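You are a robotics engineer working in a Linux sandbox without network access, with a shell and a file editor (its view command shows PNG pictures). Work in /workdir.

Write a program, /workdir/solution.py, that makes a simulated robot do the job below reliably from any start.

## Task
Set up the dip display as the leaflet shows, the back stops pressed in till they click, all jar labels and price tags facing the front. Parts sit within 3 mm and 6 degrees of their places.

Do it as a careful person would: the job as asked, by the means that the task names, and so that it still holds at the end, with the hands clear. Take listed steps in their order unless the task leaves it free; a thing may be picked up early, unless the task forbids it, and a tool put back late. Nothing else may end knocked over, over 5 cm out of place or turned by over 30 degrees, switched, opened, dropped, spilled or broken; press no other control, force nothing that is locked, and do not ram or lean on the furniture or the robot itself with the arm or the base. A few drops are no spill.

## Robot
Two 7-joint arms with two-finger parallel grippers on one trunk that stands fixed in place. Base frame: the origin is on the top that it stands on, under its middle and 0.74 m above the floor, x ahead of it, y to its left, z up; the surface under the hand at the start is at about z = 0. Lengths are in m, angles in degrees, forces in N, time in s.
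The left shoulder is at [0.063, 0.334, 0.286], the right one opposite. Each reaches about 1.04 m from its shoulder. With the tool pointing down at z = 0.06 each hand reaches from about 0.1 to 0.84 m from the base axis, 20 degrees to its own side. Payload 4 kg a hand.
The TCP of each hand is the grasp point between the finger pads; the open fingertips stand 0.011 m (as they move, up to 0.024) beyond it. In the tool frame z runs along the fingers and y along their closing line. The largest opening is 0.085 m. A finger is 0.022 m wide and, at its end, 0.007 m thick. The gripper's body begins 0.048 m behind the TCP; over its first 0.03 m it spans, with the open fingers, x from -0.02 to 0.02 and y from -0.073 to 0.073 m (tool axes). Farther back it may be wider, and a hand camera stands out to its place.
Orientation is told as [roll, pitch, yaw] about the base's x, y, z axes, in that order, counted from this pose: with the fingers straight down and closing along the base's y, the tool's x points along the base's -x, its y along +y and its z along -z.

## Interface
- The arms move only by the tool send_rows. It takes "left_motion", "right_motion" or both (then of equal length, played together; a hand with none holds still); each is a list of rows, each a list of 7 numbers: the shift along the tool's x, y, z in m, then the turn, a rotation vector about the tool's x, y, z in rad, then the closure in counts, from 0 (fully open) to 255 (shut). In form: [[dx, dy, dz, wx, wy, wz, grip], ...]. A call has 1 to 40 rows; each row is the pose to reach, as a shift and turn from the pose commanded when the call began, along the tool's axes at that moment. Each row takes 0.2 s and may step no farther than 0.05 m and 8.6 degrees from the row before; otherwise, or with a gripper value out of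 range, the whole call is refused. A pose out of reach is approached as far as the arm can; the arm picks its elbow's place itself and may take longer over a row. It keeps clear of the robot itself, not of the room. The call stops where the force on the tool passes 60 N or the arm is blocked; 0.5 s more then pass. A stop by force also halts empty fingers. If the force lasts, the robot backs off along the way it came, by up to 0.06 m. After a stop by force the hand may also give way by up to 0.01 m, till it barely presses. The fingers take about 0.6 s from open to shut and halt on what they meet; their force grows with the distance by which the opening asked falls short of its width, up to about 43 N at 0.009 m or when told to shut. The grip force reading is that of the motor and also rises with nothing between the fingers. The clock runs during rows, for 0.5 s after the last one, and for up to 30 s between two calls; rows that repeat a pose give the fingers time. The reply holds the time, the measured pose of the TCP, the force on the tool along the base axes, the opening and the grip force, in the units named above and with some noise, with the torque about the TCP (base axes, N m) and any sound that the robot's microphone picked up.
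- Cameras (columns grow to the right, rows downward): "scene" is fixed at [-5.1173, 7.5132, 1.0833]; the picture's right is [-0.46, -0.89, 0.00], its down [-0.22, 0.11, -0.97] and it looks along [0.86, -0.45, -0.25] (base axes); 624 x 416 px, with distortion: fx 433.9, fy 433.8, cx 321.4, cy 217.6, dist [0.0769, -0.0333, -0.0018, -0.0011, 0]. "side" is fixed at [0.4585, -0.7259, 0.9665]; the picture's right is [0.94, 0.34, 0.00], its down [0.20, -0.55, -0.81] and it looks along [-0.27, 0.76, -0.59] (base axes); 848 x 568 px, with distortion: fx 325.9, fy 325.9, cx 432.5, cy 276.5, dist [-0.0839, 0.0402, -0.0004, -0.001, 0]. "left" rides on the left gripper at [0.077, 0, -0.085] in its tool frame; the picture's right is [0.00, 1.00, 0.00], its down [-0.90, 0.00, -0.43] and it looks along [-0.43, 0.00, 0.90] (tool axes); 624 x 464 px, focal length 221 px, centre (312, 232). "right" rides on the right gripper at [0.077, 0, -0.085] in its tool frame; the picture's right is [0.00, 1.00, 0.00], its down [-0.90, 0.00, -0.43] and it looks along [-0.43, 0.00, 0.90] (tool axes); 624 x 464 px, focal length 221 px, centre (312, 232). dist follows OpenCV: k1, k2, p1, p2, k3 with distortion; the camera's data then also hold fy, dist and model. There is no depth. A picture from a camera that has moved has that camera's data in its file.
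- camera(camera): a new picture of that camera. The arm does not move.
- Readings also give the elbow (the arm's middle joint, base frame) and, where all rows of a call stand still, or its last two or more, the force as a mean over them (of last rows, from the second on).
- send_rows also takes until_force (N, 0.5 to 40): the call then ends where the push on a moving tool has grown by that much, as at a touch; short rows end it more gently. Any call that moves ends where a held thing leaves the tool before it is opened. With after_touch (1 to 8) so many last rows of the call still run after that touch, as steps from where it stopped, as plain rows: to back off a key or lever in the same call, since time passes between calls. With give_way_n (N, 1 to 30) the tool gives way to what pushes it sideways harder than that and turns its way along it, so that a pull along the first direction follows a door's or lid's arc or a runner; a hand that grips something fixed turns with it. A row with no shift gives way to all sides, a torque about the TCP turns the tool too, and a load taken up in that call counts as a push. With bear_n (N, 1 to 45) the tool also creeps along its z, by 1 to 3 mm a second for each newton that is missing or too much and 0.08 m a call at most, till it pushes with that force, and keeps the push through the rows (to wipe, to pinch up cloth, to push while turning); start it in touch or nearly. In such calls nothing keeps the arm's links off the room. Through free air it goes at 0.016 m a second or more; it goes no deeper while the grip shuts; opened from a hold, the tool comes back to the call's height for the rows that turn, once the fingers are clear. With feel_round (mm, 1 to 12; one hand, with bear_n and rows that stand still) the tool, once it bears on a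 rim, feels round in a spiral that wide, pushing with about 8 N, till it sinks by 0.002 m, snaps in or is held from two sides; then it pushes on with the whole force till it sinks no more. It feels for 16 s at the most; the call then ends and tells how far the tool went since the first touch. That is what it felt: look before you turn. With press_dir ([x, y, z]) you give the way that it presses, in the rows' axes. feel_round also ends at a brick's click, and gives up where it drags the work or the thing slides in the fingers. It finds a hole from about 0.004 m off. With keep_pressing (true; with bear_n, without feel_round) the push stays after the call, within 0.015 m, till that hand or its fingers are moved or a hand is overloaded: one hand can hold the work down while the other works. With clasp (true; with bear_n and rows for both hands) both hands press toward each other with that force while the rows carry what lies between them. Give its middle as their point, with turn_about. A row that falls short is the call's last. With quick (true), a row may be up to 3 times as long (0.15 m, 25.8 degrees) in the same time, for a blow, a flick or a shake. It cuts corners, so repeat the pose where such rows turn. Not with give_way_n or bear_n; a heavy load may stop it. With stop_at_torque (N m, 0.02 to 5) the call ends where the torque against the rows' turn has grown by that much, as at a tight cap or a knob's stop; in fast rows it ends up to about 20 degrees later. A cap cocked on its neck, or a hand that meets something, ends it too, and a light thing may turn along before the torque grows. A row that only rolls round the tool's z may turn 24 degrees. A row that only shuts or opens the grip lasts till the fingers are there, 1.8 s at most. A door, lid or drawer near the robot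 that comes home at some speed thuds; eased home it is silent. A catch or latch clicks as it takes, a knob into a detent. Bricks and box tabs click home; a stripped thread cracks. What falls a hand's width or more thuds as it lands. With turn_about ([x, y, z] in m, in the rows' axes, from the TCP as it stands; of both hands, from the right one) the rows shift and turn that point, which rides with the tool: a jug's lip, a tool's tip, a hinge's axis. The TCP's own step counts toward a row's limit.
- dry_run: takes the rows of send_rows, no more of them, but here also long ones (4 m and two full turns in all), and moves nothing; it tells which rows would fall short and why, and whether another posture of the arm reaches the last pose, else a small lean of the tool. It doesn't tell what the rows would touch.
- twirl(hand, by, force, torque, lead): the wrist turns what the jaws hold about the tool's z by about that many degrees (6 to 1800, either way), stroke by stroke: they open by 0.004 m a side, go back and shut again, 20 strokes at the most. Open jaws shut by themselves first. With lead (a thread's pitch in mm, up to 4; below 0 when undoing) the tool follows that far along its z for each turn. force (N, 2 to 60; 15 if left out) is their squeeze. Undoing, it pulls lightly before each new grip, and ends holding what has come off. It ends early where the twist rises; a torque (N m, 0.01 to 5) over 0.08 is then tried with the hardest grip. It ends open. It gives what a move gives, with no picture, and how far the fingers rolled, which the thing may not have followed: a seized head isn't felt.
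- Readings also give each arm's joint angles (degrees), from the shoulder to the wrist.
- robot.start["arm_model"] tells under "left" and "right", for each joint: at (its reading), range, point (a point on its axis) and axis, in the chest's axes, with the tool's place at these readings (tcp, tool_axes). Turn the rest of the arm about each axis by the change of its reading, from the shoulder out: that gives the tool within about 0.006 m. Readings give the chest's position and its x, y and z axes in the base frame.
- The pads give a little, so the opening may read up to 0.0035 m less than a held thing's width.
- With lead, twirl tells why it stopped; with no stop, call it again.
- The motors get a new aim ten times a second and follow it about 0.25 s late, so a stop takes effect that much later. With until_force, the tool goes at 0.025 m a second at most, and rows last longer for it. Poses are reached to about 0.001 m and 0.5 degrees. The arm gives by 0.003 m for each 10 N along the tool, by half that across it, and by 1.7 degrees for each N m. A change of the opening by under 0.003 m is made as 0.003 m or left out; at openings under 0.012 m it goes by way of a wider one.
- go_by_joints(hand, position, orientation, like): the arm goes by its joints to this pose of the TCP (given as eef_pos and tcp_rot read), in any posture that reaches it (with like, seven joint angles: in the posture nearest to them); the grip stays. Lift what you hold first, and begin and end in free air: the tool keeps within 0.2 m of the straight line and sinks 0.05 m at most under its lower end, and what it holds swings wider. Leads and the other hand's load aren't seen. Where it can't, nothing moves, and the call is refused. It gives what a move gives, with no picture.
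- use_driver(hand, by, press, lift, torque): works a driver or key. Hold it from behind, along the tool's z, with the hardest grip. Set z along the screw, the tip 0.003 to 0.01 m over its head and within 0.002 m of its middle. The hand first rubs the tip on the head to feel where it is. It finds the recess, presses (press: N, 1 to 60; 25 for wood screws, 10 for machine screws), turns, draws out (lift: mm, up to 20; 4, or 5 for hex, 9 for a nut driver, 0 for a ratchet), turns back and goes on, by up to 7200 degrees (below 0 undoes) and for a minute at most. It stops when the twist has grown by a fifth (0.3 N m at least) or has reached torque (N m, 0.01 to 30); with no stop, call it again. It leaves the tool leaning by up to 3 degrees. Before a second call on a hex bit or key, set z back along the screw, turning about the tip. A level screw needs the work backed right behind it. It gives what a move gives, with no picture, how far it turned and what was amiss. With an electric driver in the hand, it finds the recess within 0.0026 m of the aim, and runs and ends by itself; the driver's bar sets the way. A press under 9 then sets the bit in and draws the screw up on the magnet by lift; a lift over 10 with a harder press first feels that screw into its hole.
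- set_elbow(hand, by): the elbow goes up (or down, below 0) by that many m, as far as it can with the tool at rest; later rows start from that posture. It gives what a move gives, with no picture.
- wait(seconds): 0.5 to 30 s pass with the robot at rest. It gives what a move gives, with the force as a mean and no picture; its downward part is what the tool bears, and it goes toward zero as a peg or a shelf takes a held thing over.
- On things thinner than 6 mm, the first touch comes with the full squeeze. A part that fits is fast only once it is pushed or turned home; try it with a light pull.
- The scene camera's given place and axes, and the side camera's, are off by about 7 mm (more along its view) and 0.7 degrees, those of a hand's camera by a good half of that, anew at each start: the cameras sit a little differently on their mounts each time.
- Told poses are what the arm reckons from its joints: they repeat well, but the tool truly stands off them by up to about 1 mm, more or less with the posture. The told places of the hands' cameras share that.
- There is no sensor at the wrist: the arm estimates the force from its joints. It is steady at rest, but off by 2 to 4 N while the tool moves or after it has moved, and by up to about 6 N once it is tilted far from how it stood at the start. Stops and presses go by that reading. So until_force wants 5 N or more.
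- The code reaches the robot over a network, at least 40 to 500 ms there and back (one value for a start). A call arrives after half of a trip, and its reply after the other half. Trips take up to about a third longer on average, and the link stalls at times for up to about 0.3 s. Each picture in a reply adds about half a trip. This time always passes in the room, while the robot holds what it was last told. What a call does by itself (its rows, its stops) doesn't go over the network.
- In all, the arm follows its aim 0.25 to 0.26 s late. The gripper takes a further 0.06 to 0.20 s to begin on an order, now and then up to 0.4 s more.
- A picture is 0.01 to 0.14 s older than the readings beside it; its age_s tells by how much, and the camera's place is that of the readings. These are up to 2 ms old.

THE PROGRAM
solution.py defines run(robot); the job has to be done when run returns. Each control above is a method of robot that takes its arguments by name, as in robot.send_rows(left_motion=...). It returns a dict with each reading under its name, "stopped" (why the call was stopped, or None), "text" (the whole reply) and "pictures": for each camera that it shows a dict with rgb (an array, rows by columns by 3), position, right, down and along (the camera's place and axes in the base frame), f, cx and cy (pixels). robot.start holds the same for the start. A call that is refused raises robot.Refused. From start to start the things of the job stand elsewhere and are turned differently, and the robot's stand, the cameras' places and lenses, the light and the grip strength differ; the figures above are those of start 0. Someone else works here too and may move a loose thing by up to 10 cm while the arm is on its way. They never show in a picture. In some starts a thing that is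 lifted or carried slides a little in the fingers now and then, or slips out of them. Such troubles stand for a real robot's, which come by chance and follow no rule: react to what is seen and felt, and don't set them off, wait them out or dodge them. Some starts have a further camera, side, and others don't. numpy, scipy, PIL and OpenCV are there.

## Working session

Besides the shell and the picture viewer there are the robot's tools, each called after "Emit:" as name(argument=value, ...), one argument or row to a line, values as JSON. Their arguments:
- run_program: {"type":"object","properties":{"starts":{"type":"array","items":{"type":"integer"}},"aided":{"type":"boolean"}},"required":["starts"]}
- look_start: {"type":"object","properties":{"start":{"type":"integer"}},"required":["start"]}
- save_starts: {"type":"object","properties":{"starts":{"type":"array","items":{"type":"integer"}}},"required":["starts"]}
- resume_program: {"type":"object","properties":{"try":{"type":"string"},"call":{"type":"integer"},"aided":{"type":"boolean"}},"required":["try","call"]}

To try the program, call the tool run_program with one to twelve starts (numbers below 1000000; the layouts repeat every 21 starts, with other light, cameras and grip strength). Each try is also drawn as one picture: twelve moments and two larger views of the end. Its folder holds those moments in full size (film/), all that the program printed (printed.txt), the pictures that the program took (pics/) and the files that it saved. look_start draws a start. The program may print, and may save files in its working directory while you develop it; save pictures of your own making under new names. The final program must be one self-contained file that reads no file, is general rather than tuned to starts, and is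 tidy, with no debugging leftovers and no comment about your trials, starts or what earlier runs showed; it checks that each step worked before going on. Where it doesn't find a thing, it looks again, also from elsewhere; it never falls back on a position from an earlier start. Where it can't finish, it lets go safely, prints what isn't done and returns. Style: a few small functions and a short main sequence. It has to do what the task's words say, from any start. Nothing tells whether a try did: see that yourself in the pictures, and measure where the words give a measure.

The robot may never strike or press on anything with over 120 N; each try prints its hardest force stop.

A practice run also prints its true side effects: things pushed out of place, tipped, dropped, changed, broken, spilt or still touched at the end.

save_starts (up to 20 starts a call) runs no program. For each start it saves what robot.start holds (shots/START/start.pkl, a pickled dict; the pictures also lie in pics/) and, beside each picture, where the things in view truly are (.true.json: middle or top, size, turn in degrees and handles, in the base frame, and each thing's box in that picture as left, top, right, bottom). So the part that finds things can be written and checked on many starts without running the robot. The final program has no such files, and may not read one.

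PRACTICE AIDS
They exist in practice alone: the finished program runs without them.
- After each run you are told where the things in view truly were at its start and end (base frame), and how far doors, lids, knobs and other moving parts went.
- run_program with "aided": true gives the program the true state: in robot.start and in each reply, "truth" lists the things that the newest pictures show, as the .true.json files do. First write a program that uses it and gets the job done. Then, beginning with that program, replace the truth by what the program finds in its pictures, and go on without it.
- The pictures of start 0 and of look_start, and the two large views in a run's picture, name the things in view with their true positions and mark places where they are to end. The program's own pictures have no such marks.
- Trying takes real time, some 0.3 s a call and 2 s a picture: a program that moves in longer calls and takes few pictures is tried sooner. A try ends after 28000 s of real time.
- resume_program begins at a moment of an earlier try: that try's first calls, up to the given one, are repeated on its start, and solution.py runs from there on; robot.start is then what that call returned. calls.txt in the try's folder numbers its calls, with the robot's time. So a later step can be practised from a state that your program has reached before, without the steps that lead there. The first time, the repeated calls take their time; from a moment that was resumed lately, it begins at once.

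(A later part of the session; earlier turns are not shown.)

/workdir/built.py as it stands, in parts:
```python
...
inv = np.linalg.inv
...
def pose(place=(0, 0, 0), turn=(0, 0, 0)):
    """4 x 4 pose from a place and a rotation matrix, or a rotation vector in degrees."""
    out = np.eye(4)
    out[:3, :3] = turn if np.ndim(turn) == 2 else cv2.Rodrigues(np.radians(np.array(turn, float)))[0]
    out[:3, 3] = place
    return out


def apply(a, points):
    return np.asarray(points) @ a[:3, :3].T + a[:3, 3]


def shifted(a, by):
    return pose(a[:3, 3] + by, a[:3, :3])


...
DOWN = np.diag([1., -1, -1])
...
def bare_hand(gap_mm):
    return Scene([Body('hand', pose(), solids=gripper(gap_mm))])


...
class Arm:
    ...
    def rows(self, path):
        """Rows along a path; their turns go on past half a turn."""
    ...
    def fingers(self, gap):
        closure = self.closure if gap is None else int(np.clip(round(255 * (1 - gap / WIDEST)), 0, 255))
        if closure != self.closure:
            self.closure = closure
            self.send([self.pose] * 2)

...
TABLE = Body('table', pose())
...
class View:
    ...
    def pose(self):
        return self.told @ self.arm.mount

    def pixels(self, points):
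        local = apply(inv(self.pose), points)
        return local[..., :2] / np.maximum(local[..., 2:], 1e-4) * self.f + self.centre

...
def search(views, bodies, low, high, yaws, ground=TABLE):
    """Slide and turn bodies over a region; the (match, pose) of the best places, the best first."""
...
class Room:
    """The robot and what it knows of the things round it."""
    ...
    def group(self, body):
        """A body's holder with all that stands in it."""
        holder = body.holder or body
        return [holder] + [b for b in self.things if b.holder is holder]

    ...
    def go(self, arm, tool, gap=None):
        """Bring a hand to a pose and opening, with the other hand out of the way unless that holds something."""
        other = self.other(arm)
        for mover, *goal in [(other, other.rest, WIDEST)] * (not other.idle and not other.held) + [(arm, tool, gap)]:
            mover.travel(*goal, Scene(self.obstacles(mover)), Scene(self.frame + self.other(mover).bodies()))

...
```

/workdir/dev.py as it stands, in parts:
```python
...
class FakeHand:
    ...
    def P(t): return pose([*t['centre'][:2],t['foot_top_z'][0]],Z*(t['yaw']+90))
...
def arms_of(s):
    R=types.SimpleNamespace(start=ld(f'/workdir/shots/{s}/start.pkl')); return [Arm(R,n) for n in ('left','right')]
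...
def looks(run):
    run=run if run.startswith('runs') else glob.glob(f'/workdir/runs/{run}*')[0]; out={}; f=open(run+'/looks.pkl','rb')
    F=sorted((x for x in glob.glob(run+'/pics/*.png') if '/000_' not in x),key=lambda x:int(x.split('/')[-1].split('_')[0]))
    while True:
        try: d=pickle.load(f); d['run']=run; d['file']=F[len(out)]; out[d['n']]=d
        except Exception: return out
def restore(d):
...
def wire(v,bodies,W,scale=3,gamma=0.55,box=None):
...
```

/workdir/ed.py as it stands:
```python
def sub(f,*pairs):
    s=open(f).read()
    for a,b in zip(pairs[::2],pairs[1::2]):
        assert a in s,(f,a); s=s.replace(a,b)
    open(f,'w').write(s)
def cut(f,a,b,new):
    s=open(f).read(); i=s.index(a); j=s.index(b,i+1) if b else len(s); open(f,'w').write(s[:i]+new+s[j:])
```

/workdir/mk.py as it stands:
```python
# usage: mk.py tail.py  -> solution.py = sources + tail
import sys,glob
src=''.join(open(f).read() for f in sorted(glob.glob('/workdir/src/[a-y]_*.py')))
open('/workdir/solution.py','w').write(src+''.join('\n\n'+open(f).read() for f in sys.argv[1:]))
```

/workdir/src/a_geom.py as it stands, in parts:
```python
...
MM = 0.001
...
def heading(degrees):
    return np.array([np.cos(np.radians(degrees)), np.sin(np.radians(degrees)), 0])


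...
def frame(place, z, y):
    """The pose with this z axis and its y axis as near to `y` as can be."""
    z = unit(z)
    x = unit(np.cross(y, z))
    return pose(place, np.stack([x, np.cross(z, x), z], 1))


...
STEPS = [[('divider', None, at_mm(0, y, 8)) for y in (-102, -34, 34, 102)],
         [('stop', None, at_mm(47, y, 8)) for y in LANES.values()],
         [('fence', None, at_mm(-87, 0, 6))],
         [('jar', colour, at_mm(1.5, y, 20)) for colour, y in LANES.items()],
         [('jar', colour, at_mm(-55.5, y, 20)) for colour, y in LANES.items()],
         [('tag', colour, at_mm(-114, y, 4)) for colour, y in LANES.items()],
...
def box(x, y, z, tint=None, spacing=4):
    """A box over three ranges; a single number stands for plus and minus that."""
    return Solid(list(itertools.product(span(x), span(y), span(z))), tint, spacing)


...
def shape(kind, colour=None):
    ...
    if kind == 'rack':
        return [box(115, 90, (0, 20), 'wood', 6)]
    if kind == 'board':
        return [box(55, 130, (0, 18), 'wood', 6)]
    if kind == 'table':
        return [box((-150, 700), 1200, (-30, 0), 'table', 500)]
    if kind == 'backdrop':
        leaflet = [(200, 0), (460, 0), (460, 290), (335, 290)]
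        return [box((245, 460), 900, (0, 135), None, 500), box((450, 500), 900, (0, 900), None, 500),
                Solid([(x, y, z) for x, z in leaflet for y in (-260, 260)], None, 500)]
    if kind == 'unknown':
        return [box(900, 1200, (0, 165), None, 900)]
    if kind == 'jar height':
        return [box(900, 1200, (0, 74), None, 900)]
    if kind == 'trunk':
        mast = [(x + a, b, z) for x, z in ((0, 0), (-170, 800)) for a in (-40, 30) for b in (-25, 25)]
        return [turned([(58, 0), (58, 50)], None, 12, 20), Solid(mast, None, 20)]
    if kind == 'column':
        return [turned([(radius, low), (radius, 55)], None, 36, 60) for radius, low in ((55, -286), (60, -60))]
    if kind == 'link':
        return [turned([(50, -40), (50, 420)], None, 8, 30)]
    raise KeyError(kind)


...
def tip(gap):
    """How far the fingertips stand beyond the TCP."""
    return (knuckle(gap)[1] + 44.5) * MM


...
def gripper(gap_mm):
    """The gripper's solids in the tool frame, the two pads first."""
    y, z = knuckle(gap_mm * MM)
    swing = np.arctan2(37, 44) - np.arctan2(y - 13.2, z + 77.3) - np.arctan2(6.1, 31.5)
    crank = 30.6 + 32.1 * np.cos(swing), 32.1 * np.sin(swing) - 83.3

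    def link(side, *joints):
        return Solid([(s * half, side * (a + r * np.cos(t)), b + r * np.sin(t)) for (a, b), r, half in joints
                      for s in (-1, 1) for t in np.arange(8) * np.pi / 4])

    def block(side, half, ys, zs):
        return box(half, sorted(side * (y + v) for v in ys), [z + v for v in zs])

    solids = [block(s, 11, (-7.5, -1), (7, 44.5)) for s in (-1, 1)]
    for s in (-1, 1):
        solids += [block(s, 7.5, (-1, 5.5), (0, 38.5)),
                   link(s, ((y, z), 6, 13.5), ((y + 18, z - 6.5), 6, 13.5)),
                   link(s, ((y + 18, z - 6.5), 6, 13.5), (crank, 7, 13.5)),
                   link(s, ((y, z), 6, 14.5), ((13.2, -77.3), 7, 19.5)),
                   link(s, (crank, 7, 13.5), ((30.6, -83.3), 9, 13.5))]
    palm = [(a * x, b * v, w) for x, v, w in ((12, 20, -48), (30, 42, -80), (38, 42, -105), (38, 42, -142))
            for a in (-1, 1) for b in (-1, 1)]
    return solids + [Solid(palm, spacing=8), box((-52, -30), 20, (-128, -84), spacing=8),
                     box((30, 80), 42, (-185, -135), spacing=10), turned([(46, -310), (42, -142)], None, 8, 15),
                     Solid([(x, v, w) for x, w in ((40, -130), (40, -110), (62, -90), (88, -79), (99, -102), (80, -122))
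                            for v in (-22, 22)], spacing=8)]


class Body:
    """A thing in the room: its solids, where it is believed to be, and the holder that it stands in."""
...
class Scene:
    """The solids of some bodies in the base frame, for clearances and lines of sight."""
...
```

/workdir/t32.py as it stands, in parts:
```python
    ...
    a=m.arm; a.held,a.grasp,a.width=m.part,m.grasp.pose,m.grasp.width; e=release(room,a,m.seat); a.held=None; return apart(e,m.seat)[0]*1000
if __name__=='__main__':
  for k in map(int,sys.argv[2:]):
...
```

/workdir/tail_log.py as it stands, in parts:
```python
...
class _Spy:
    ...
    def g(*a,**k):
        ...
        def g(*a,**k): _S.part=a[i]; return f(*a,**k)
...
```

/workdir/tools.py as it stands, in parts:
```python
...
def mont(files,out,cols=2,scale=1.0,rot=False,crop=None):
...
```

View /workdir/m1.png

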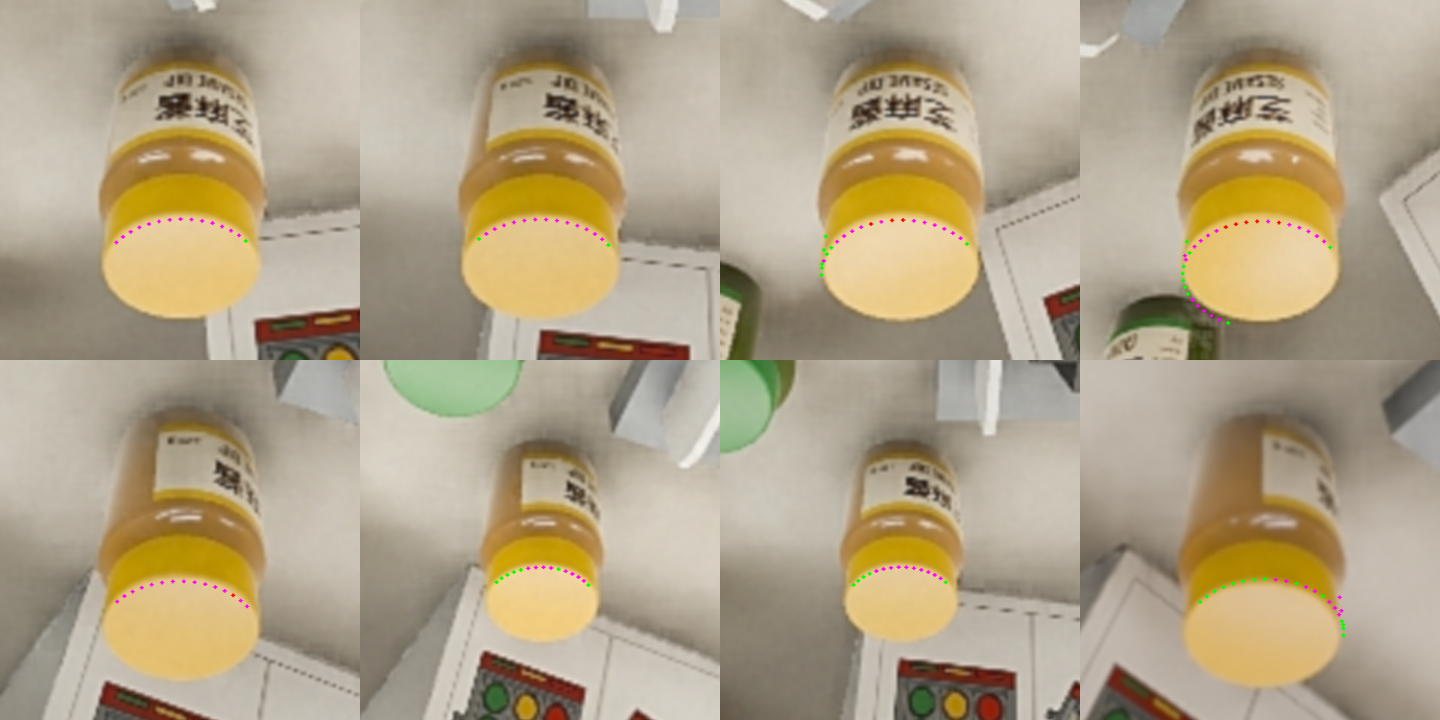

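```bash
cd /workdir; cat > t39.py <<'E'
from dev import *
ims=[]
for run in ('018_start45','018_start22'):
  L=looks(run); ns=list(L)
  for a,n in zip(ns,ns[1:]):
    if L[a]['who']=='bring' and L[n]['who']=='peek':
        v,W,_=restore(L[n]); j=[b for b in W if b.kind=='jar' and b.holder and not b.seated]
        if not j: continue
        j=j[0]; u=v.pixels(j.pose[:3,3]+Z*.04).astype(int); im=wire(v,[],W,3,0.8); x,y=max(0,u[0]-55)*3,max(0,u[1]-55)*3; ims.append(im[y:y+330,x:x+330]); print(run,n,j,(apply(inv(j.pose),v.pose[:3,3])*1000).round())
mont(ims,'m1.png',4)
E
OMP_NUM_THREADS=1 python t39.py; awk '/install.*tag/{f=1} f' runs/018_start22/log.txt | cut -c1-260 | head -90
```

```text
018_start45 393 red jar [-100.    3.  284.]
018_start45 430 yellow jar [-173.   -0.  234.]
018_start45 466 green jar [-172.   -1.  235.]
018_start45 508 red jar [-135.    3.  357.]
018_start45 548 yellow jar [-173.   -0.  234.]
018_start45 582 green jar [-173.   -1.  235.]
018_start22 413 green jar [-133.    0.  357.]
018_start22 502 red jar [-169.    1.  238.]
018_start22 572 green jar [-82.  97. 272.]
018_start22 614 yellow jar [-81.  95. 270.]
018_start22 648 red jar [-191.   33.  267.]
> install #648 t=933 tag green [-114.  -68.    4.]/0.0
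 = next_move green tag@[  87.4 -633.5    5.6]/7 [ 126.  -317.9    4.3]/-0.1 -> 15 green tag@[  87.4 -633.5    5.6]/7 right grasp(w9 [ 0. -1. 55.] lean3) [360. 240.   0.]/60.0 (26.7s)
 > pick #648 t=933 right green tag@[  87.4 -633.5    5.6]/7 grasp(w9 [ 0. -1. 55.] lean3)
  look #654 right (pick) green tag true-est [ 0.5  0.4 -0.6] yaw -0.4 tilt 0
  = align green tag@[  87.4 -633.5    5.6]/7 -> [-1.7 -0.3  2.4]/0.2 (0.1s)
  = measure green tag@[  87.9 -633.5    5.2]/8 -> green tag@[  87.4 -634.6    5.5]/8 (0.0s)
      #656 t=974 send_rows right 10 [  87.8 -634.6   60. ] F [0.1, 0.5, 0.0] gap 0.0188  
 > put #661 t=981 right [360. 240.   0.]/60.0
  = release right [360. 240.   0.]/60.0 -> [360. 240.   0.]/60.0 (0.0s)
      #662 dry right right hand would fall short: row 23, 24, 25 (row 23: joint 6 at its end (1 is at the shoulder); short by 0.046 m and 2.0 degrees; another posture of the arm reaches the last pose)
      #663 dry right right hand would fall short: row 23, 24, 25, 26 (row 23: joint 6 at its end (1 is at the shoulder); short by 0.057 m and 2.0 degrees; another posture of the arm reaches the last pose)
      #669 t=1007 send_rows right 12 [361.1 238.8  81.7] F [1.1, 1.0, 0.1] gap 0.0089  
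  = release right [360. 240.   0.]/60.0 -> [360. 240.   0.]/60.0 (0.0s)
      #673 t=1013 send_rows right 15 [361.1 240.4  54.7] F [0.8, 1.5, 0.0] gap 0.0089 stopped in row 8 (right hand): touch 
 = next_move green tag@[360. 240.   0.]/60 [ 126.  -317.9    4.3]/-0.1 -> 8.02 green tag@[360. 240.   0.]/60 left grasp(w56 [ 9.  0. 51.] lean23) [ 126.  -317.9    4.3]/-0.1 (3.3s)
 > pick #675 t=1016 left green tag@[360. 240.   0.]/60 grasp(w56 [ 9.  0. 51.] lean23)
      #676 dry right right hand would fall short: row 1, 2 (row 1: joint 4, 6 at its end (1 is at the shoulder); short by 0.013 m and 0.0 degrees; another posture of the arm reaches the last pose)
      #677 dry right right hand would fall short: row 1, 2 (row 1: joint 4, 6 at its end (1 is at the shoulder); short by 0.012 m and 0.0 degrees; another posture of the arm reaches the last pose)
      #685 t=1036 set_elbow left 0.01525220131163052 [183.2 668.9 339.3] F [0.9, -0.4, 0.1] gap 0.0851  
  look #690 left (pick) green tag true-est [-2.  1.  0.] yaw 0.0 tilt 0
  = align green tag@[360. 240.   0.]/60 -> [-0.9 -2.3 -0.7]/0.3 (0.0s)
  = measure green tag@[357.9 239.5  -0.7]/60 -> green tag@[357.1 238.1  -0.4]/60 (0.0s)
      #692 t=1046 send_rows left 10 [362.1 246.7  49.9] F [-0.4, 1.0, -1.4] gap 0.0611  
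 > put #697 t=1052 left [ 126.  -317.9    4.3]/-0.1
  = release left [ 126.  -317.9    4.3]/-0.1 -> [ 126.2 -317.9   11.3]/-0.1 (0.0s)
      #698 dry left left hand would fall short: row 29 (row 29: the arm would meet the robot's body; short by 0.013 m and 0.0 degrees; no clear posture reaches the last pose from here; it does with the tool turned by [-14.0, 0.0, 6.0] degrees about the base ax
      #699 dry left left hand would fall short: row 26, 27, 28, 29 (row 26: joint 4, 6 at its end (1 is at the shoulder); short by 0.012 m and 1.0 degrees; no clear posture reaches the last pose from here; it does with the tool turned by [-14.0, 0.0, 6.0] degr
  > swing #699 t=1052 left [ 134.2 -318.1   89.9]/-0.0 None
      !! refused go_by_joints it found no way there; nothing moved
  !! swing: Trouble the left hand finds no way: it found no way there; nothing moved
 !! put: Trouble the left hand finds no way: it found no way there; nothing moved
 > put #700 t=1055 left [360. 240.   0.]/60.0
  = release left [360. 240.   0.]/60.0 -> [360. 240.   0.]/60.0 (0.0s)
      #703 t=1061 send_rows left 12 [364.3 247.   78.6] F [-0.3, -0.2, -1.5] gap 0.0561  
  = release left [360. 240.   0.]/60.0 -> [360. 240.   0.]/60.0 (0.0s)
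      #705 t=1064 send_rows left 15 [365.  247.5  50.7] F [-0.5, 0.1, -0.4] gap 0.0561 stopped in row 8 (left hand): touch 
the left hand finds no way: it found no way there; nothing moved
 = next_move green tag@[360. 240.   0.]/60 [ 126.  -317.9    4.3]/-0.1 -> 23.7 green tag@[360. 240.   0.]/60 left grasp(w56 [10.  0. 47.] lean33) [ 126.  -317.9    4.3]/-0.1 (28.4s)
 > pick #707 t=1067 left green tag@[360. 240.   0.]/60 grasp(w56 [10.  0. 47.] lean33)
  look #713 left (pick) green tag true-est [ 1. -0.  0.] yaw 0.0 tilt 0
  = align green tag@[360. 240.   0.]/60 -> [ 1.5 -1.5 -0.7]/0.2 (0.0s)
  = measure green tag@[360.7 239.8  -0.7]/60 -> green tag@[358.9 237.1  -1.1]/60 (0.0s)
      #715 t=1107 send_rows left 10 [366.1 248.7  46.3] F [-1.1, 1.2, -0.8] gap 0.0607  
 > put #719 t=1112 left [ 126.  -317.9    4.3]/-0.1
  = release left [ 126.  -317.9    4.3]/-0.1 -> [ 126.  -317.9    4.3]/-0.1 (0.0s)
      #720 dry left left hand would fall short: row 27, 28, 29 (row 27: the arm would meet the other arm; short by 0.022 m and 1.0 degrees; no clear posture reaches the last pose from here)
      #721 dry left left hand would fall short: row 29 (row 29: the arm would meet the other arm; short by 0.049 m and 0.0 degrees; no clear posture reaches the last pose from here)
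      #722 dry left left hand would fall short: row 28, 29, 30 (row 28: the arm would meet the other arm; short by 0.025 m and 2.0 degrees; no clear posture reaches the last pose from here)
      #723 dry left left hand would fall short: row 29 (row 29: the arm would meet the other arm; short by 0.14 m and 0.0 degrees; no clear posture reaches the last pose from here)
  > swing #723 t=1112 left [ 136.2 -318.    83.4]/-180.0 None
      !! refused go_by_joints it found no way there; nothing moved
  !! swing: Trouble the left hand finds no way: it found no way there; nothing moved
 !! put: Trouble the left hand finds no way: it found no way there; nothing moved
 > put #724 t=1116 left [360. 240.   0.]/60.0
  = release left [360. 240.   0.]/60.0 -> [360. 240.   0.]/60.0 (0.0s)
      #727 t=1121 send_rows left 12 [364.7 248.3 103.2] F [-1.7, -0.3, -1.2] gap 0.0155 stopped in row 11 (left hand): the held thing left the tool; the commanded pose is now the measured one 
 !! put: Lost the green tag has slipped out of the fingers
the green tag has slipped out of the fingers
 look #733 left (peek) 
 look #737 left (peek) 
> install #737 t=1132 tag yellow [-114.    0.    4.]/0.0
 = next_move yellow tag@[  77.9 -559.2    5.3]/8 [ 126.1 -249.9    4.4]/-0.1 -> 10.5 yellow tag@[  77.9 -559.2    5.3]/8 right grasp(w9 [ 0. -3. 55.] lean8) [360. 240.   0.]/60.0 (24.2s)
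 > pick #737 t=1132 right yellow tag@[  77.9 -559.2    5.3]/8 grasp(w9 [ 0. -3. 55.] lean8)
  look #746 right (pick) yellow tag true-est [ 0.1  0.2 -0.3] yaw -0.6 tilt 0
  = align yellow tag@[  77.9 -559.2    5.3]/8 -> [ 1.7 -1.7 -0.6]/-0.2 (0.1s)
  = measure yellow tag@[  77.9 -561.1    6.4]/7 -> yellow tag@[  77.2 -562.4    8.5]/7 (0.0s)
      #748 t=1175 send_rows right 10 [  78.4 -564.    61.4] F [0.8, 1.2, -0.1] gap 0.0188  
 > put #753 t=1180 right [360. 240.   0.]/60.0
  = release right [360. 240.   0.]/60.0 -> [360. 240.   0.]/60.0 (0.0s)
      #754 dry right right hand would fall short: row 23, 24, 25, 26 (row 23: joint 6 at its end (1 is at the shoulder); short by 0.021 m and 1.0 degrees; another posture of the arm reaches the last pose)
      #755 dry right right hand would fall short: row 23, 24, 25, 26 (row 23: joint 6 at its end (1 is at the shoulder); short by 0.058 m and 2.0 degrees; another posture of the arm reaches the last pose)
      #761 t=1204 send_rows right 12 [362.8 239.9 101. ] F [1.2, 0.4, -0.8] gap 0.0089 stopped in row 38 (right hand): touch 
  = release right [360. 240.   0.]/60.0 -> [360. 240.   0.]/60.0 (0.0s)
      #765 t=1208 send_rows right 15 [362.5 240.7 101.2] F [-1.2, 0.7, -0.5] gap 0.0089 stopped in row 4 (right hand): touch 
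      #770 t=1213 send_rows right 15 [363.1 240.  100.7] F [0.2, 2.1, 0.5] gap 0.0089 stopped in row 5 (right hand): touch 
      #775 t=1218 send_rows right 15 [362.9 240.9 100.9] F [0.7, 0.1, -0.3] gap 0.0089 stopped in row 5 (right hand): touch 
      #777 t=1220 send_rows right  [364.2 243.6 100.5] F [0.1, 0.5, 24.0] gap 0.0089  
 !! put: Trouble the right hand did not get through: out of reach
 > put #777 t=1220 right [  77.9 -559.2    5.3]/7.6
  = release right [  77.9 -559.2    5.3]/7.6 -> [  77.9 -559.2    5.3]/7.6 (0.0s)
      #778 dry right right hand would fall short: row 1, 2, 3 (row 1: joint 4, 6 at its end (1 is at the shoulder); short by 0.054 m and 0.0 degrees; another posture of the arm reaches the last pose)
      #779 dry right right hand would fall short: row 1, 2, 3 (row 1: joint 4, 6 at its end (1 is at the shoulder); short by 0.047 m and 0.0 degrees; another posture of the arm reaches the last pose)
 !! put: Trouble the right hand did not get through: out of reach
the right hand did not get through: out of reach
!! install: Trouble the right hand did not get through: out of reach
Not done: the right hand did not get through: out of reach
END t=1223 cpu=141 calls=781
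```

View /workdir/m1.png

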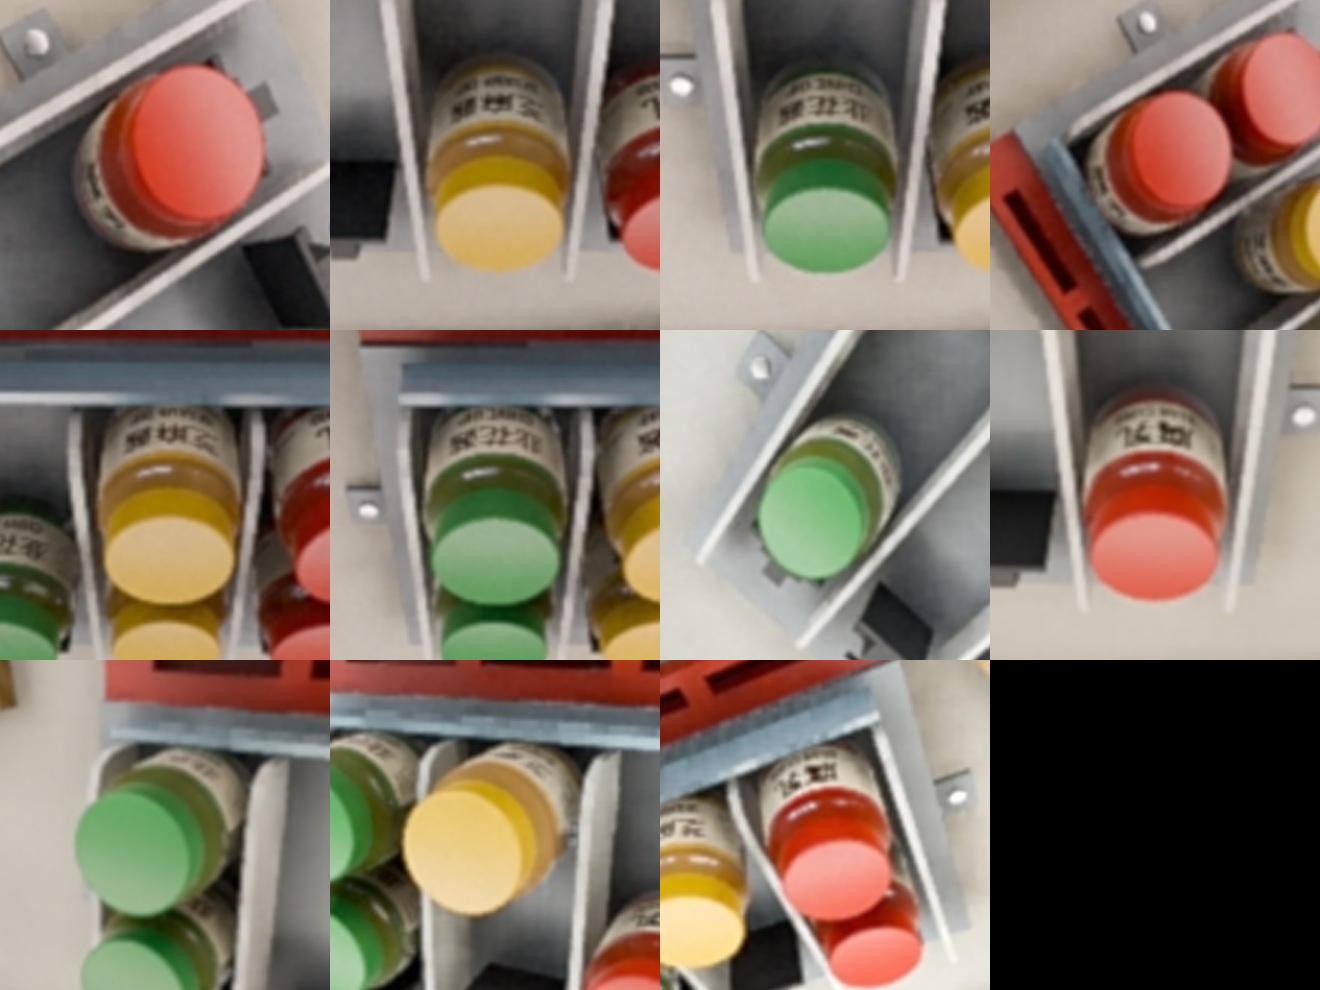

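```bash
cd /workdir; cat > tail_guard.py <<'E'
import re
def run(robot):
    room=Room(robot); L,R=room.arms; f=open('guard.txt','w',buffering=1)
    room.go(L,L.rest)
    for arm,side in ((L,-1),(R,1)):
        first=True
        for gap in (0.056,0.062):
          for lean in (20,23,26,30) if gap<0.06 else (23,):
            T=pose(turn=Y*lean)@pose(turn=DOWN)
            if first: room.go(arm,shifted(T,[0.22,0.26*side,0.2]),gap); first=False
            arm.fingers(gap)
            for y in (0.318,0.312) if lean==23 else (0.318,):
                o=[]
                for z in (0.055,0.07,0.085,0.10,0.12,0.15,0.18):
                    xs=np.r_[0.2,np.arange(0.156,0.1185,-0.001)]
                    path=[shifted(T,[x,y*side,z]) for x in xs]
                    t=robot.dry_run(**{arm.name+'_motion':arm.rows(path)})['text']
                    m=re.search(r'\(row (\d+): ([^;]*);',t); k=int(m.group(1))-1 if m else -1
                    o.append('%d:%.0f%s'%(z*1000,xs[k]*1000,'' if not m else 'b' if 'body' in m.group(2) else 'a' if 'other arm' in m.group(2) else 'j'))
                print(arm.name,gap,lean,y,*o,file=f)
          
        arm.fingers(0.056); T=pose(turn=Y*23)@pose(turn=DOWN)
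        for x in (0.132,0.134,0.136,0.14):
            for n in (2,6,36):
                path=[shifted(T,[0.2,0.318*side,0.17])]+[shifted(T,[x,0.318*side,z]) for z in np.linspace(0.16,0.06,n)]
                print(arm.name,'down',x,n,robot.dry_run(**{arm.name+'_motion':arm.rows(path)})['text'][:200],file=f)
E
python mk.py tail_guard.py
```

```text
(no output)
```

Emit:
run_program(
  starts=[22],
  aided=true,
)

```text
start 22: the program ran to its end; ended at 83 s after 153 calls; force stops 0; side effects: none; picture: runs/019_start22/film.png
truly, at the start (base frame, m): red price tag middle [0.068, -0.484, 0.026], turned -83.0 degrees; red bean curd jar middle [0.285, -0.545, 0.037], turned -130.0 degrees; red bean curd jar middle [0.437, -0.655, 0.037], turned -21.0 degrees; yellow price tag middle [0.078, -0.559, 0.026], turned -83.0 degrees; yellow sesame dip jar middle [0.268, -0.642, 0.037], turned -74.0 degrees; yellow sesame dip jar middle [0.389, -0.426, 0.037], turned -88.0 degrees; green price tag middle [0.088, -0.633, 0.026], turned -83.0 degrees; green chive dip jar middle [0.258, -0.45, 0.037], turned -31.0 degrees; green chive dip jar middle [0.44, -0.558, 0.037], turned -126.0 degrees; offer flag middle [0.159, -0.675, 0.083], turned 7.0 degrees; back stop middle [0.133, -0.476, 0.037], turned -83.0 degrees; back stop middle [0.143, -0.55, 0.037], turned -83.0 degrees; back stop middle [0.152, -0.624, 0.037], turned -83.0 degrees; leaflet middle [0.555, -0.2, 0.133], turned -85.0 degrees; shelf fittings carton middle [0.605, 0.19, 0.065], turned -88.0 degrees; tag holder middle [0.114, -0.564, 0.009], turned -83.0 degrees
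truly, at the end (base frame, m): lane divider middle [0.192, 0.061, 0.034], turned -63.0 degrees; lane divider middle [0.208, 0.029, 0.034], turned -63.0 degrees; lane divider middle [0.225, -0.003, 0.034], turned -63.0 degrees; lane divider middle [0.242, -0.035, 0.034], turned -63.0 degrees; front fence middle [0.175, 0.093, 0.023], turned 27.0 degrees; red bean curd jar middle [0.285, -0.545, 0.037], turned -130.0 degrees; red bean curd jar middle [0.437, -0.655, 0.037], turned -21.0 degrees; yellow sesame dip jar middle [0.268, -0.642, 0.037], turned -74.0 degrees; yellow sesame dip jar middle [0.389, -0.426, 0.037], turned -88.0 degrees; green chive dip jar middle [0.258, -0.45, 0.037], turned -31.0 degrees; green chive dip jar middle [0.44, -0.558, 0.037], turned -126.0 degrees; fence holder middle [0.208, 0.029, 0.01], turned -63.0 degrees; shelf fittings carton middle [0.605, 0.19, 0.065], turned -88.0 degrees
```

```bash
cd /workdir; cut -c1-190 runs/019_start22/guard.txt
```

```text
left 0.056 20 0.318 55:136b 70:136b 85:136b 100:136b 120:136a 150:140a 180:144a
left 0.056 23 0.318 55:131b 70:131b 85:131b 100:131b 120:131a 150:135a 180:139a
left 0.056 23 0.312 55:132b 70:132b 85:132b 100:132b 120:132a 150:135a 180:139a
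left 0.056 26 0.318 55:131b 70:131b 85:132b 100:131b 120:131b 150:132a 180:134a
left 0.056 30 0.318 55:132b 70:132b 85:132b 100:132b 120:132b 150:132b 180:132b
left 0.062 23 0.318 55:132b 70:132b 85:132b 100:132b 120:132a 150:136a 180:140a
left 0.062 23 0.312 55:132b 70:132b 85:132b 100:132b 120:132a 150:136a 180:140a
left down 0.132 2 left hand would fall short: row 2, 3 (row 2: the arm would meet the other arm; short by 0.009 m and 0.0 degrees; no clear posture reaches the last pose from here; it does w
left down 0.132 6 left hand would fall short: row 2, 3, 4, 5, 6, 7 (row 2: the arm would meet the other arm; short by 0.009 m and 0.0 degrees; no clear posture reaches the last pose from her
left down 0.132 36 left hand would fall short: row 2, 3, 4, 5, 6, 7, 8, 9, 10, 11, 12, 13, 14, 15, 16, 17, 18, 19, 20, 21, 22, 23, 24, 25, 26, 27, 28, 29, 30, 31, 32, 33, 34, 35, 36, 37 (row
left down 0.134 2 left hand would fall short: row 2, 3 (row 2: the arm would meet the other arm; short by 0.007 m and 0.0 degrees; no clear posture reaches the last pose from here; it does w
left down 0.134 6 left hand would fall short: row 2, 3, 4, 5, 6, 7 (row 2: the arm would meet the other arm; short by 0.007 m and 0.0 degrees; no clear posture reaches the last pose from her
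left down 0.134 36 left hand would fall short: row 2, 3, 4, 5, 6, 7, 8, 9, 10, 11, 12, 13, 14, 15, 16, 17, 18, 19, 20, 21, 22, 23, 24, 25, 26, 27, 28, 29, 30, 31, 32, 33, 34, 35, 36, 37 (row
left down 0.136 2 left hand would fall short: row 2 (row 2: the arm would meet the other arm; short by 0.005 m and 0.0 degrees; another posture of the arm reaches the last pose)
left down 0.136 6 left hand would fall short: row 2, 3 (row 2: the arm would meet the other arm; short by 0.005 m and 0.0 degrees; another posture of the arm reaches the last pose)
left down 0.136 36 left hand would fall short: row 2, 3, 4, 5, 6, 7, 8, 9, 10, 11 (row 2: the arm would meet the other arm; short by 0.005 m and 0.0 degrees; another posture of the arm reach
left down 0.14 2 every row is in reach
left down 0.14 6 every row is in reach
left down 0.14 36 every row is in reach
right 0.056 20 0.318 55:137b 70:137b 85:137b 100:137b 120:133a 150:136a 180:139a
right 0.056 23 0.318 55:132b 70:132b 85:132b 100:132b 120:131a 150:131a 180:134a
right 0.056 23 0.312 55:132b 70:132b 85:132b 100:132b 120:132b 150:132a 180:134a
right 0.056 26 0.318 55:131b 70:131b 85:132b 100:131b 120:132b 150:132b 180:132b
right 0.056 30 0.318 55:132b 70:132b 85:132b 100:132b 120:132b 150:132b 180:133b
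right 0.062 23 0.318 55:131b 70:132b 85:132b 100:132b 120:130a 150:131a 180:133a
right 0.062 23 0.312 55:131b 70:131b 85:131b 100:131b 120:131a 150:131a 180:133a
right down 0.132 2 right hand would fall short: row 2, 3 (row 2: the arm would meet the other arm; short by 0.004 m and 0.0 degrees; no clear posture reaches the last pose from here; it does
right down 0.132 6 right hand would fall short: row 2, 3, 4, 5, 6, 7 (row 2: the arm would meet the other arm; short by 0.004 m and 0.0 degrees; no clear posture reaches the last pose from h
right down 0.132 36 right hand would fall short: row 2, 3, 4, 5, 6, 7, 8, 9, 10, 11, 12, 13, 14, 15, 16, 17, 18, 19, 20, 21, 22, 23, 24, 25, 26, 27, 28, 29, 30, 31, 32, 33, 34, 35, 36, 37 (r
right down 0.134 2 right hand would fall short: row 3 (row 3: the arm would meet the robot's body; short by 0.081 m and 0.0 degrees; no clear posture reaches the last pose from here; it does
right down 0.134 6 right hand would fall short: row 3, 4, 5, 6, 7 (row 3: the arm would meet the robot's body; short by 0.008 m and 0.0 degrees; no clear posture reaches the last pose from h
right down 0.134 36 right hand would fall short: row 4, 5, 6, 7, 8, 9, 10, 11, 12, 13, 14, 15, 16, 17, 18, 19, 20, 21, 22, 23, 24, 25, 26, 27, 28, 29, 30, 31, 32, 33, 34, 35, 36, 37 (row 4: 
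right down 0.136 2 every row is in reach
right down 0.136 6 every row is in reach
right down 0.136 36 every row is in reach
right down 0.14 2 every row is in reach
right down 0.14 6 every row is in reach
right down 0.14 36 every row is in reach
```

```bash
cd /workdir; python - <<'E'
from ed import *
sub('src/a_geom.py',"box((-52, -30), 20, (-128, -84), spacing=8)","box((-53, -30), 20, (-128, -84), spacing=8)","((55, -286), (60, -60))","((58, -286), (62, -60))",
"box((245, 460), 900, (0, 135), None, 500), box((450, 500), 900, (0, 900), None, 500),","box((245, 460), 900, (0, 135), 'table', 500), box((450, 500), 900, (0, 900), 'table', 500),","for y in (-260, 260)], None, 500)","for y in (-260, 260)], 'table', 500)")
E
cat > t40.py <<'E'
from dev import *
from scipy.optimize import minimize
arms=arms_of(5); B=pose([.24,.25,0]); W=[TABLE,Body('base',B)]+[Body(k,B@p,c) for st in STEPS[:5] for k,c,p in st]
sc=Scene(W); col=Scene([Body('column',pose(arms[0].shoulder))]); goal=B@STEPS[5][0][2]; mouth=pose(Z*0.011)
def sd(S,h,T):
    a=apply(T,h.skin); m=0.02
    def d(S,P):
        best=m
        for i in np.flatnonzero(((S.low<P.max(0)+m)&(S.high>P.min(0)-m)).all(1)):
            c=P[((P>S.low[i]-m)&(P<S.high[i]+m)).all(1)]
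            if len(c): best=min(best,(c@S.planes[i][:,:3].T+S.planes[i][:,3]).max(1).min())
        return best
    return min(d(S,a),d(h,apply(inv(T),S.skin)))*1000
def edge(lean,px,pz,short,tipped=0,roll=0):
    along=apply(pose(turn=Y*lean),-Z); g=frame(np.array([px,0,pz])*MM-along*tip(0.056),along,-Y)
    if g[0,0]<0: g=g@pose(turn=Z*180)
    T=goal@mouth@pose(turn=-Y*tipped)@pose(turn=-X*roll)@inv(mouth)@pose(Z*short*MM)@g
    return sd(col,bare_hand(56),T),min(sd(sc,bare_hand(w),T) for w in (56,61)),T
def facep(lean,py,pz,short,tipped,roll,flip,op=15):
    along=apply(pose(turn=X*lean),-Z); g=frame(np.array([0,py,pz])*MM-along*tip(0.009),along,X*flip)
    T=goal@mouth@pose(turn=-Y*tipped)@pose(turn=-X*roll)@inv(mouth)@pose(Z*short*MM)@g
    return sd(col,bare_hand(9),T),min(sd(sc,bare_hand(w),T) for w in (9,op)),T
if __name__=='__main__':
  for l in (20,23,26,30):
    for z in (0,60,100):
        T=pose([0,.318,.06+z*MM],Y*l)@pose(turn=DOWN); print(l,z,next(x for x in np.arange(150,120,-.5) if sd(col,bare_hand(56),shifted(T,X*x*MM))<0),end=' | ')
  print()
  for pz,short,roll in itertools.product((32,34,36),(7,8),(0,4,8)):
    R=[(min(c-0.5,j),c,j,lean,px) for lean in (22,23,24,25,26,28) for px in (0,1,2,3) for c,j,_ in [edge(lean,px,pz,short,0,roll)]]
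    print('edge pz %d short %d roll %d:'%(pz,short,roll),'m %.1f col %.1f jar %.1f lean %d px %d'%max(R))
  for pz,short in itertools.product((30,34),(7,)):
    R=[(min(c-0.5,j),c,j,lean,py,t,fl) for lean in (35,40,45,50,60,70) for py in (-24,-20) for t in (0,3,6,9) for fl in (-1,1) for c,j,_ in [facep(lean,py,pz,short,t,0,fl)]]
    for r in sorted(R)[::-1][:3]: print('face pz %d short %d:'%(pz,short),'m %.1f col %.1f jar %.1f lean %d py %d tipped %d flip %d'%r)
E
OMP_NUM_THREADS=1 python t40.py
```

```text
20 0 138.5 | 20 60 139.5 | 20 100 142.5 | 23 0 133.5 | 23 60 134.5 | 23 100 137.5 | 26 0 134.0 | 26 60 134.0 | 26 100 134.0 | 30 0 135.0 | 30 60 135.0 | 30 100 135.0 | 
edge pz 32 short 7 roll 0: m -0.1 col 0.4 jar -0.0 lean 23 px 0
edge pz 32 short 7 roll 4: m 1.1 col 2.2 jar 1.1 lean 23 px 2
edge pz 32 short 7 roll 8: m 0.1 col 1.1 jar 0.1 lean 23 px 1
edge pz 32 short 8 roll 0: m -0.1 col 0.4 jar 0.3 lean 23 px 0
edge pz 32 short 8 roll 4: m 1.4 col 2.1 jar 1.4 lean 24 px 1
edge pz 32 short 8 roll 8: m 0.6 col 1.1 jar 0.6 lean 23 px 1
edge pz 34 short 7 roll 0: m -0.1 col 0.4 jar 0.6 lean 23 px 0
edge pz 34 short 7 roll 4: m 1.7 col 2.2 jar 1.9 lean 23 px 2
edge pz 34 short 7 roll 8: m 0.9 col 1.8 jar 0.9 lean 24 px 0
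edge pz 34 short 8 roll 0: m 0.2 col 1.4 jar 0.2 lean 23 px 1
edge pz 34 short 8 roll 4: m 1.7 col 2.2 jar 2.5 lean 23 px 2
edge pz 34 short 8 roll 8: m 1.2 col 1.8 jar 1.2 lean 24 px 0
edge pz 36 short 7 roll 0: m 0.6 col 1.4 jar 0.6 lean 23 px 1
edge pz 36 short 7 roll 4: m 1.9 col 3.1 jar 1.9 lean 24 px 2
edge pz 36 short 7 roll 8: m 1.3 col 1.9 jar 1.3 lean 24 px 0
edge pz 36 short 8 roll 0: m 0.9 col 1.4 jar 0.9 lean 23 px 1
edge pz 36 short 8 roll 4: m 2.4 col 3.1 jar 2.4 lean 23 px 3
edge pz 36 short 8 roll 8: m 1.6 col 2.1 jar 1.7 lean 23 px 2
face pz 30 short 7: m -2.6 col -1.9 jar -2.6 lean 50 py -24 tipped 9 flip 1
face pz 30 short 7: m -2.6 col -1.9 jar -2.6 lean 50 py -24 tipped 9 flip -1
face pz 30 short 7: m -2.8 col -0.9 jar -2.8 lean 60 py -24 tipped 9 flip 1
face pz 34 short 7: m -2.1 col -1.3 jar -2.1 lean 60 py -24 tipped 9 flip 1
face pz 34 short 7: m -2.1 col -1.3 jar -2.1 lean 60 py -24 tipped 9 flip -1
face pz 34 short 7: m -2.9 col -2.3 jar -2.9 lean 35 py -24 tipped 6 flip -1
```

```bash
cd /workdir; sed -i 's/box((-53, -30), 20, (-128, -84), spacing=8)/box((-54, -30), 20, (-128, -84), spacing=8)/' src/a_geom.py; cat > t41.py <<'E'
from t40 import *
def diag(lean,px,pz,short,yaw):
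    c=heading(90-yaw); along=apply(pose(turn=c*lean),-Z); g=frame(np.array([px,0,pz])*MM-along*tip(0.056),along,-c)
    if g[0,0]<0: g=g@pose(turn=Z*180)
    T=goal@pose(Z*short*MM)@g
    return sd(col,bare_hand(57),T),min(sd(sc,bare_hand(w),T) for w in (57,62)),T
for yaw,pz,short in itertools.product((0,9,14),(30,32,34,36),(5,7,8)):
    R=[(min(c,j),c,j,lean,px) for lean in (20,22,24,26,28) for px in (-2,0,2,4) for c,j,_ in [diag(lean,px,pz,short,yaw)]]
    print('yaw %d pz %d short %d:'%(yaw,pz,short),'m %.1f col %.1f jar %.1f lean %d px %d'%max(R),' | px0: m %.1f col %.1f jar %.1f lean %d px %d'%max(r for r in R if r[-1]==0))
E
OMP_NUM_THREADS=1 python t41.py
```

```text
yaw 0 pz 30 short 5: m -1.2 col -1.2 jar -0.9 lean 24 px -2  | px0: m -2.3 col 0.8 jar -2.3 lean 24 px 0
yaw 0 pz 30 short 7: m -1.2 col -1.2 jar -0.3 lean 24 px -2  | px0: m -1.9 col 0.8 jar -1.9 lean 24 px 0
yaw 0 pz 30 short 8: m -1.2 col -1.2 jar 0.1 lean 24 px -2  | px0: m -1.5 col 0.8 jar -1.5 lean 24 px 0
yaw 0 pz 32 short 5: m -1.2 col -1.2 jar -0.3 lean 24 px -2  | px0: m -1.9 col 0.8 jar -1.9 lean 24 px 0
yaw 0 pz 32 short 7: m -0.8 col -0.6 jar -0.8 lean 22 px 2  | px0: m -1.1 col 0.8 jar -1.1 lean 24 px 0
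yaw 0 pz 32 short 8: m -0.6 col -0.6 jar -0.4 lean 22 px 2  | px0: m -0.7 col 0.8 jar -0.7 lean 24 px 0
yaw 0 pz 34 short 5: m -0.8 col -0.6 jar -0.8 lean 22 px 2  | px0: m -1.1 col 0.8 jar -1.1 lean 24 px 0
yaw 0 pz 34 short 7: m -0.3 col 0.8 jar -0.3 lean 24 px 0  | px0: m -0.3 col 0.8 jar -0.3 lean 24 px 0
yaw 0 pz 34 short 8: m -0.0 col 0.8 jar -0.0 lean 24 px 0  | px0: m -0.0 col 0.8 jar -0.0 lean 24 px 0
yaw 0 pz 36 short 5: m -0.3 col 0.8 jar -0.3 lean 24 px 0  | px0: m -0.3 col 0.8 jar -0.3 lean 24 px 0
yaw 0 pz 36 short 7: m 0.4 col 0.8 jar 0.4 lean 24 px 0  | px0: m 0.4 col 0.8 jar 0.4 lean 24 px 0
yaw 0 pz 36 short 8: m 0.8 col 0.8 jar 0.8 lean 24 px 0  | px0: m 0.8 col 0.8 jar 0.8 lean 24 px 0
yaw 9 pz 30 short 5: m -1.9 col -1.9 jar -1.4 lean 22 px 0  | px0: m -1.9 col -1.9 jar -1.4 lean 22 px 0
yaw 9 pz 30 short 7: m -0.9 col 0.3 jar -0.9 lean 24 px -2  | px0: m -1.8 col 2.2 jar -1.8 lean 24 px 0
yaw 9 pz 30 short 8: m -0.5 col 0.3 jar -0.5 lean 24 px -2  | px0: m -1.3 col 2.2 jar -1.3 lean 24 px 0
yaw 9 pz 32 short 5: m -0.9 col 0.3 jar -0.9 lean 24 px -2  | px0: m -1.8 col 2.2 jar -1.8 lean 24 px 0
yaw 9 pz 32 short 7: m -0.1 col 0.3 jar -0.1 lean 24 px -2  | px0: m -0.8 col 2.2 jar -0.8 lean 24 px 0
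yaw 9 pz 32 short 8: m 0.3 col 0.3 jar 0.3 lean 24 px -2  | px0: m -0.6 col 2.2 jar -0.6 lean 24 px 0
yaw 9 pz 34 short 5: m -0.1 col 0.3 jar -0.1 lean 24 px -2  | px0: m -0.8 col 2.2 jar -0.8 lean 24 px 0
yaw 9 pz 34 short 7: m 0.3 col 0.3 jar 0.7 lean 24 px -2  | px0: m -0.0 col 2.2 jar -0.0 lean 24 px 0
yaw 9 pz 34 short 8: m 0.6 col 2.1 jar 0.6 lean 22 px 4  | px0: m 0.3 col 2.2 jar 0.3 lean 24 px 0
yaw 9 pz 36 short 5: m 0.3 col 0.3 jar 0.7 lean 24 px -2  | px0: m -0.0 col 2.2 jar -0.0 lean 24 px 0
yaw 9 pz 36 short 7: m 0.7 col 2.2 jar 0.7 lean 24 px 0  | px0: m 0.7 col 2.2 jar 0.7 lean 24 px 0
yaw 9 pz 36 short 8: m 1.1 col 2.2 jar 1.1 lean 24 px 0  | px0: m 1.1 col 2.2 jar 1.1 lean 24 px 0
yaw 14 pz 30 short 5: m -3.4 col -1.8 jar -3.4 lean 22 px 0  | px0: m -3.4 col -1.8 jar -3.4 lean 22 px 0
yaw 14 pz 30 short 7: m -2.7 col -1.8 jar -2.7 lean 22 px 0  | px0: m -2.7 col -1.8 jar -2.7 lean 22 px 0
yaw 14 pz 30 short 8: m -2.3 col -1.8 jar -2.3 lean 22 px 0  | px0: m -2.3 col -1.8 jar -2.3 lean 22 px 0
yaw 14 pz 32 short 5: m -2.7 col -1.8 jar -2.7 lean 22 px 0  | px0: m -2.7 col -1.8 jar -2.7 lean 22 px 0
yaw 14 pz 32 short 7: m -1.9 col -1.8 jar -1.9 lean 22 px 0  | px0: m -1.9 col -1.8 jar -1.9 lean 22 px 0
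yaw 14 pz 32 short 8: m -1.8 col -1.8 jar -1.4 lean 22 px 0  | px0: m -1.8 col -1.8 jar -1.4 lean 22 px 0
yaw 14 pz 34 short 5: m -1.9 col -1.8 jar -1.9 lean 22 px 0  | px0: m -1.9 col -1.8 jar -1.9 lean 22 px 0
yaw 14 pz 34 short 7: m -1.4 col 0.2 jar -1.4 lean 24 px -2  | px0: m -1.8 col -1.8 jar -0.9 lean 22 px 0
yaw 14 pz 34 short 8: m -0.9 col 0.2 jar -0.9 lean 24 px -2  | px0: m -1.8 col -1.8 jar -0.4 lean 22 px 0
yaw 14 pz 36 short 5: m -1.4 col 0.2 jar -1.4 lean 24 px -2  | px0: m -1.8 col -1.8 jar -0.9 lean 22 px 0
yaw 14 pz 36 short 7: m -0.4 col 0.2 jar -0.4 lean 24 px -2  | px0: m -1.5 col 2.2 jar -1.5 lean 24 px 0
yaw 14 pz 36 short 8: m 0.0 col 0.2 jar 0.0 lean 24 px -2  | px0: m -1.0 col 2.2 jar -1.0 lean 24 px 0
```

```bash
cd /workdir; cat > t42.py <<'E'
from dev import *
ims=[]
for run,ns in (('018_start22',(654,690,713,746,733,737)),('018_start45',None)):
  L=looks(run)
  for n in ns or [n for n in L if n>585 and L[n]['who'] in ('pick','put','press')][:6]:
    v,W,h=restore(L[n]); T=[b for b in W if b.kind=='tag']; 
    t=h or min(T,key=lambda b:np.linalg.norm(b.pose[:3,3]-L[n]['pose'][:3,3])); c=apply(t.pose,Z*.025) if n not in(733,737) else np.array([.36,.24,.02])
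    u=v.pixels(c).astype(int); im=wire(v,[],W,2,0.8); x,y=max(0,u[0]-85)*2,max(0,u[1]-85)*2; ims.append(im[y:y+340,x:x+340]); print(run,n,L[n]['who'],t)
mont(ims,'m1.png',4)
E
OMP_NUM_THREADS=1 python t42.py
```

```text
018_start22 654 pick green tag
018_start22 690 pick green tag
018_start22 713 pick green tag
018_start22 746 pick yellow tag
018_start22 733 peek red tag
018_start22 737 peek red tag
018_start45 589 pick red tag
018_start45 601 put red tag
018_start45 613 press red tag
018_start45 625 pick yellow tag
018_start45 637 put yellow tag
018_start45 649 press yellow tag
```

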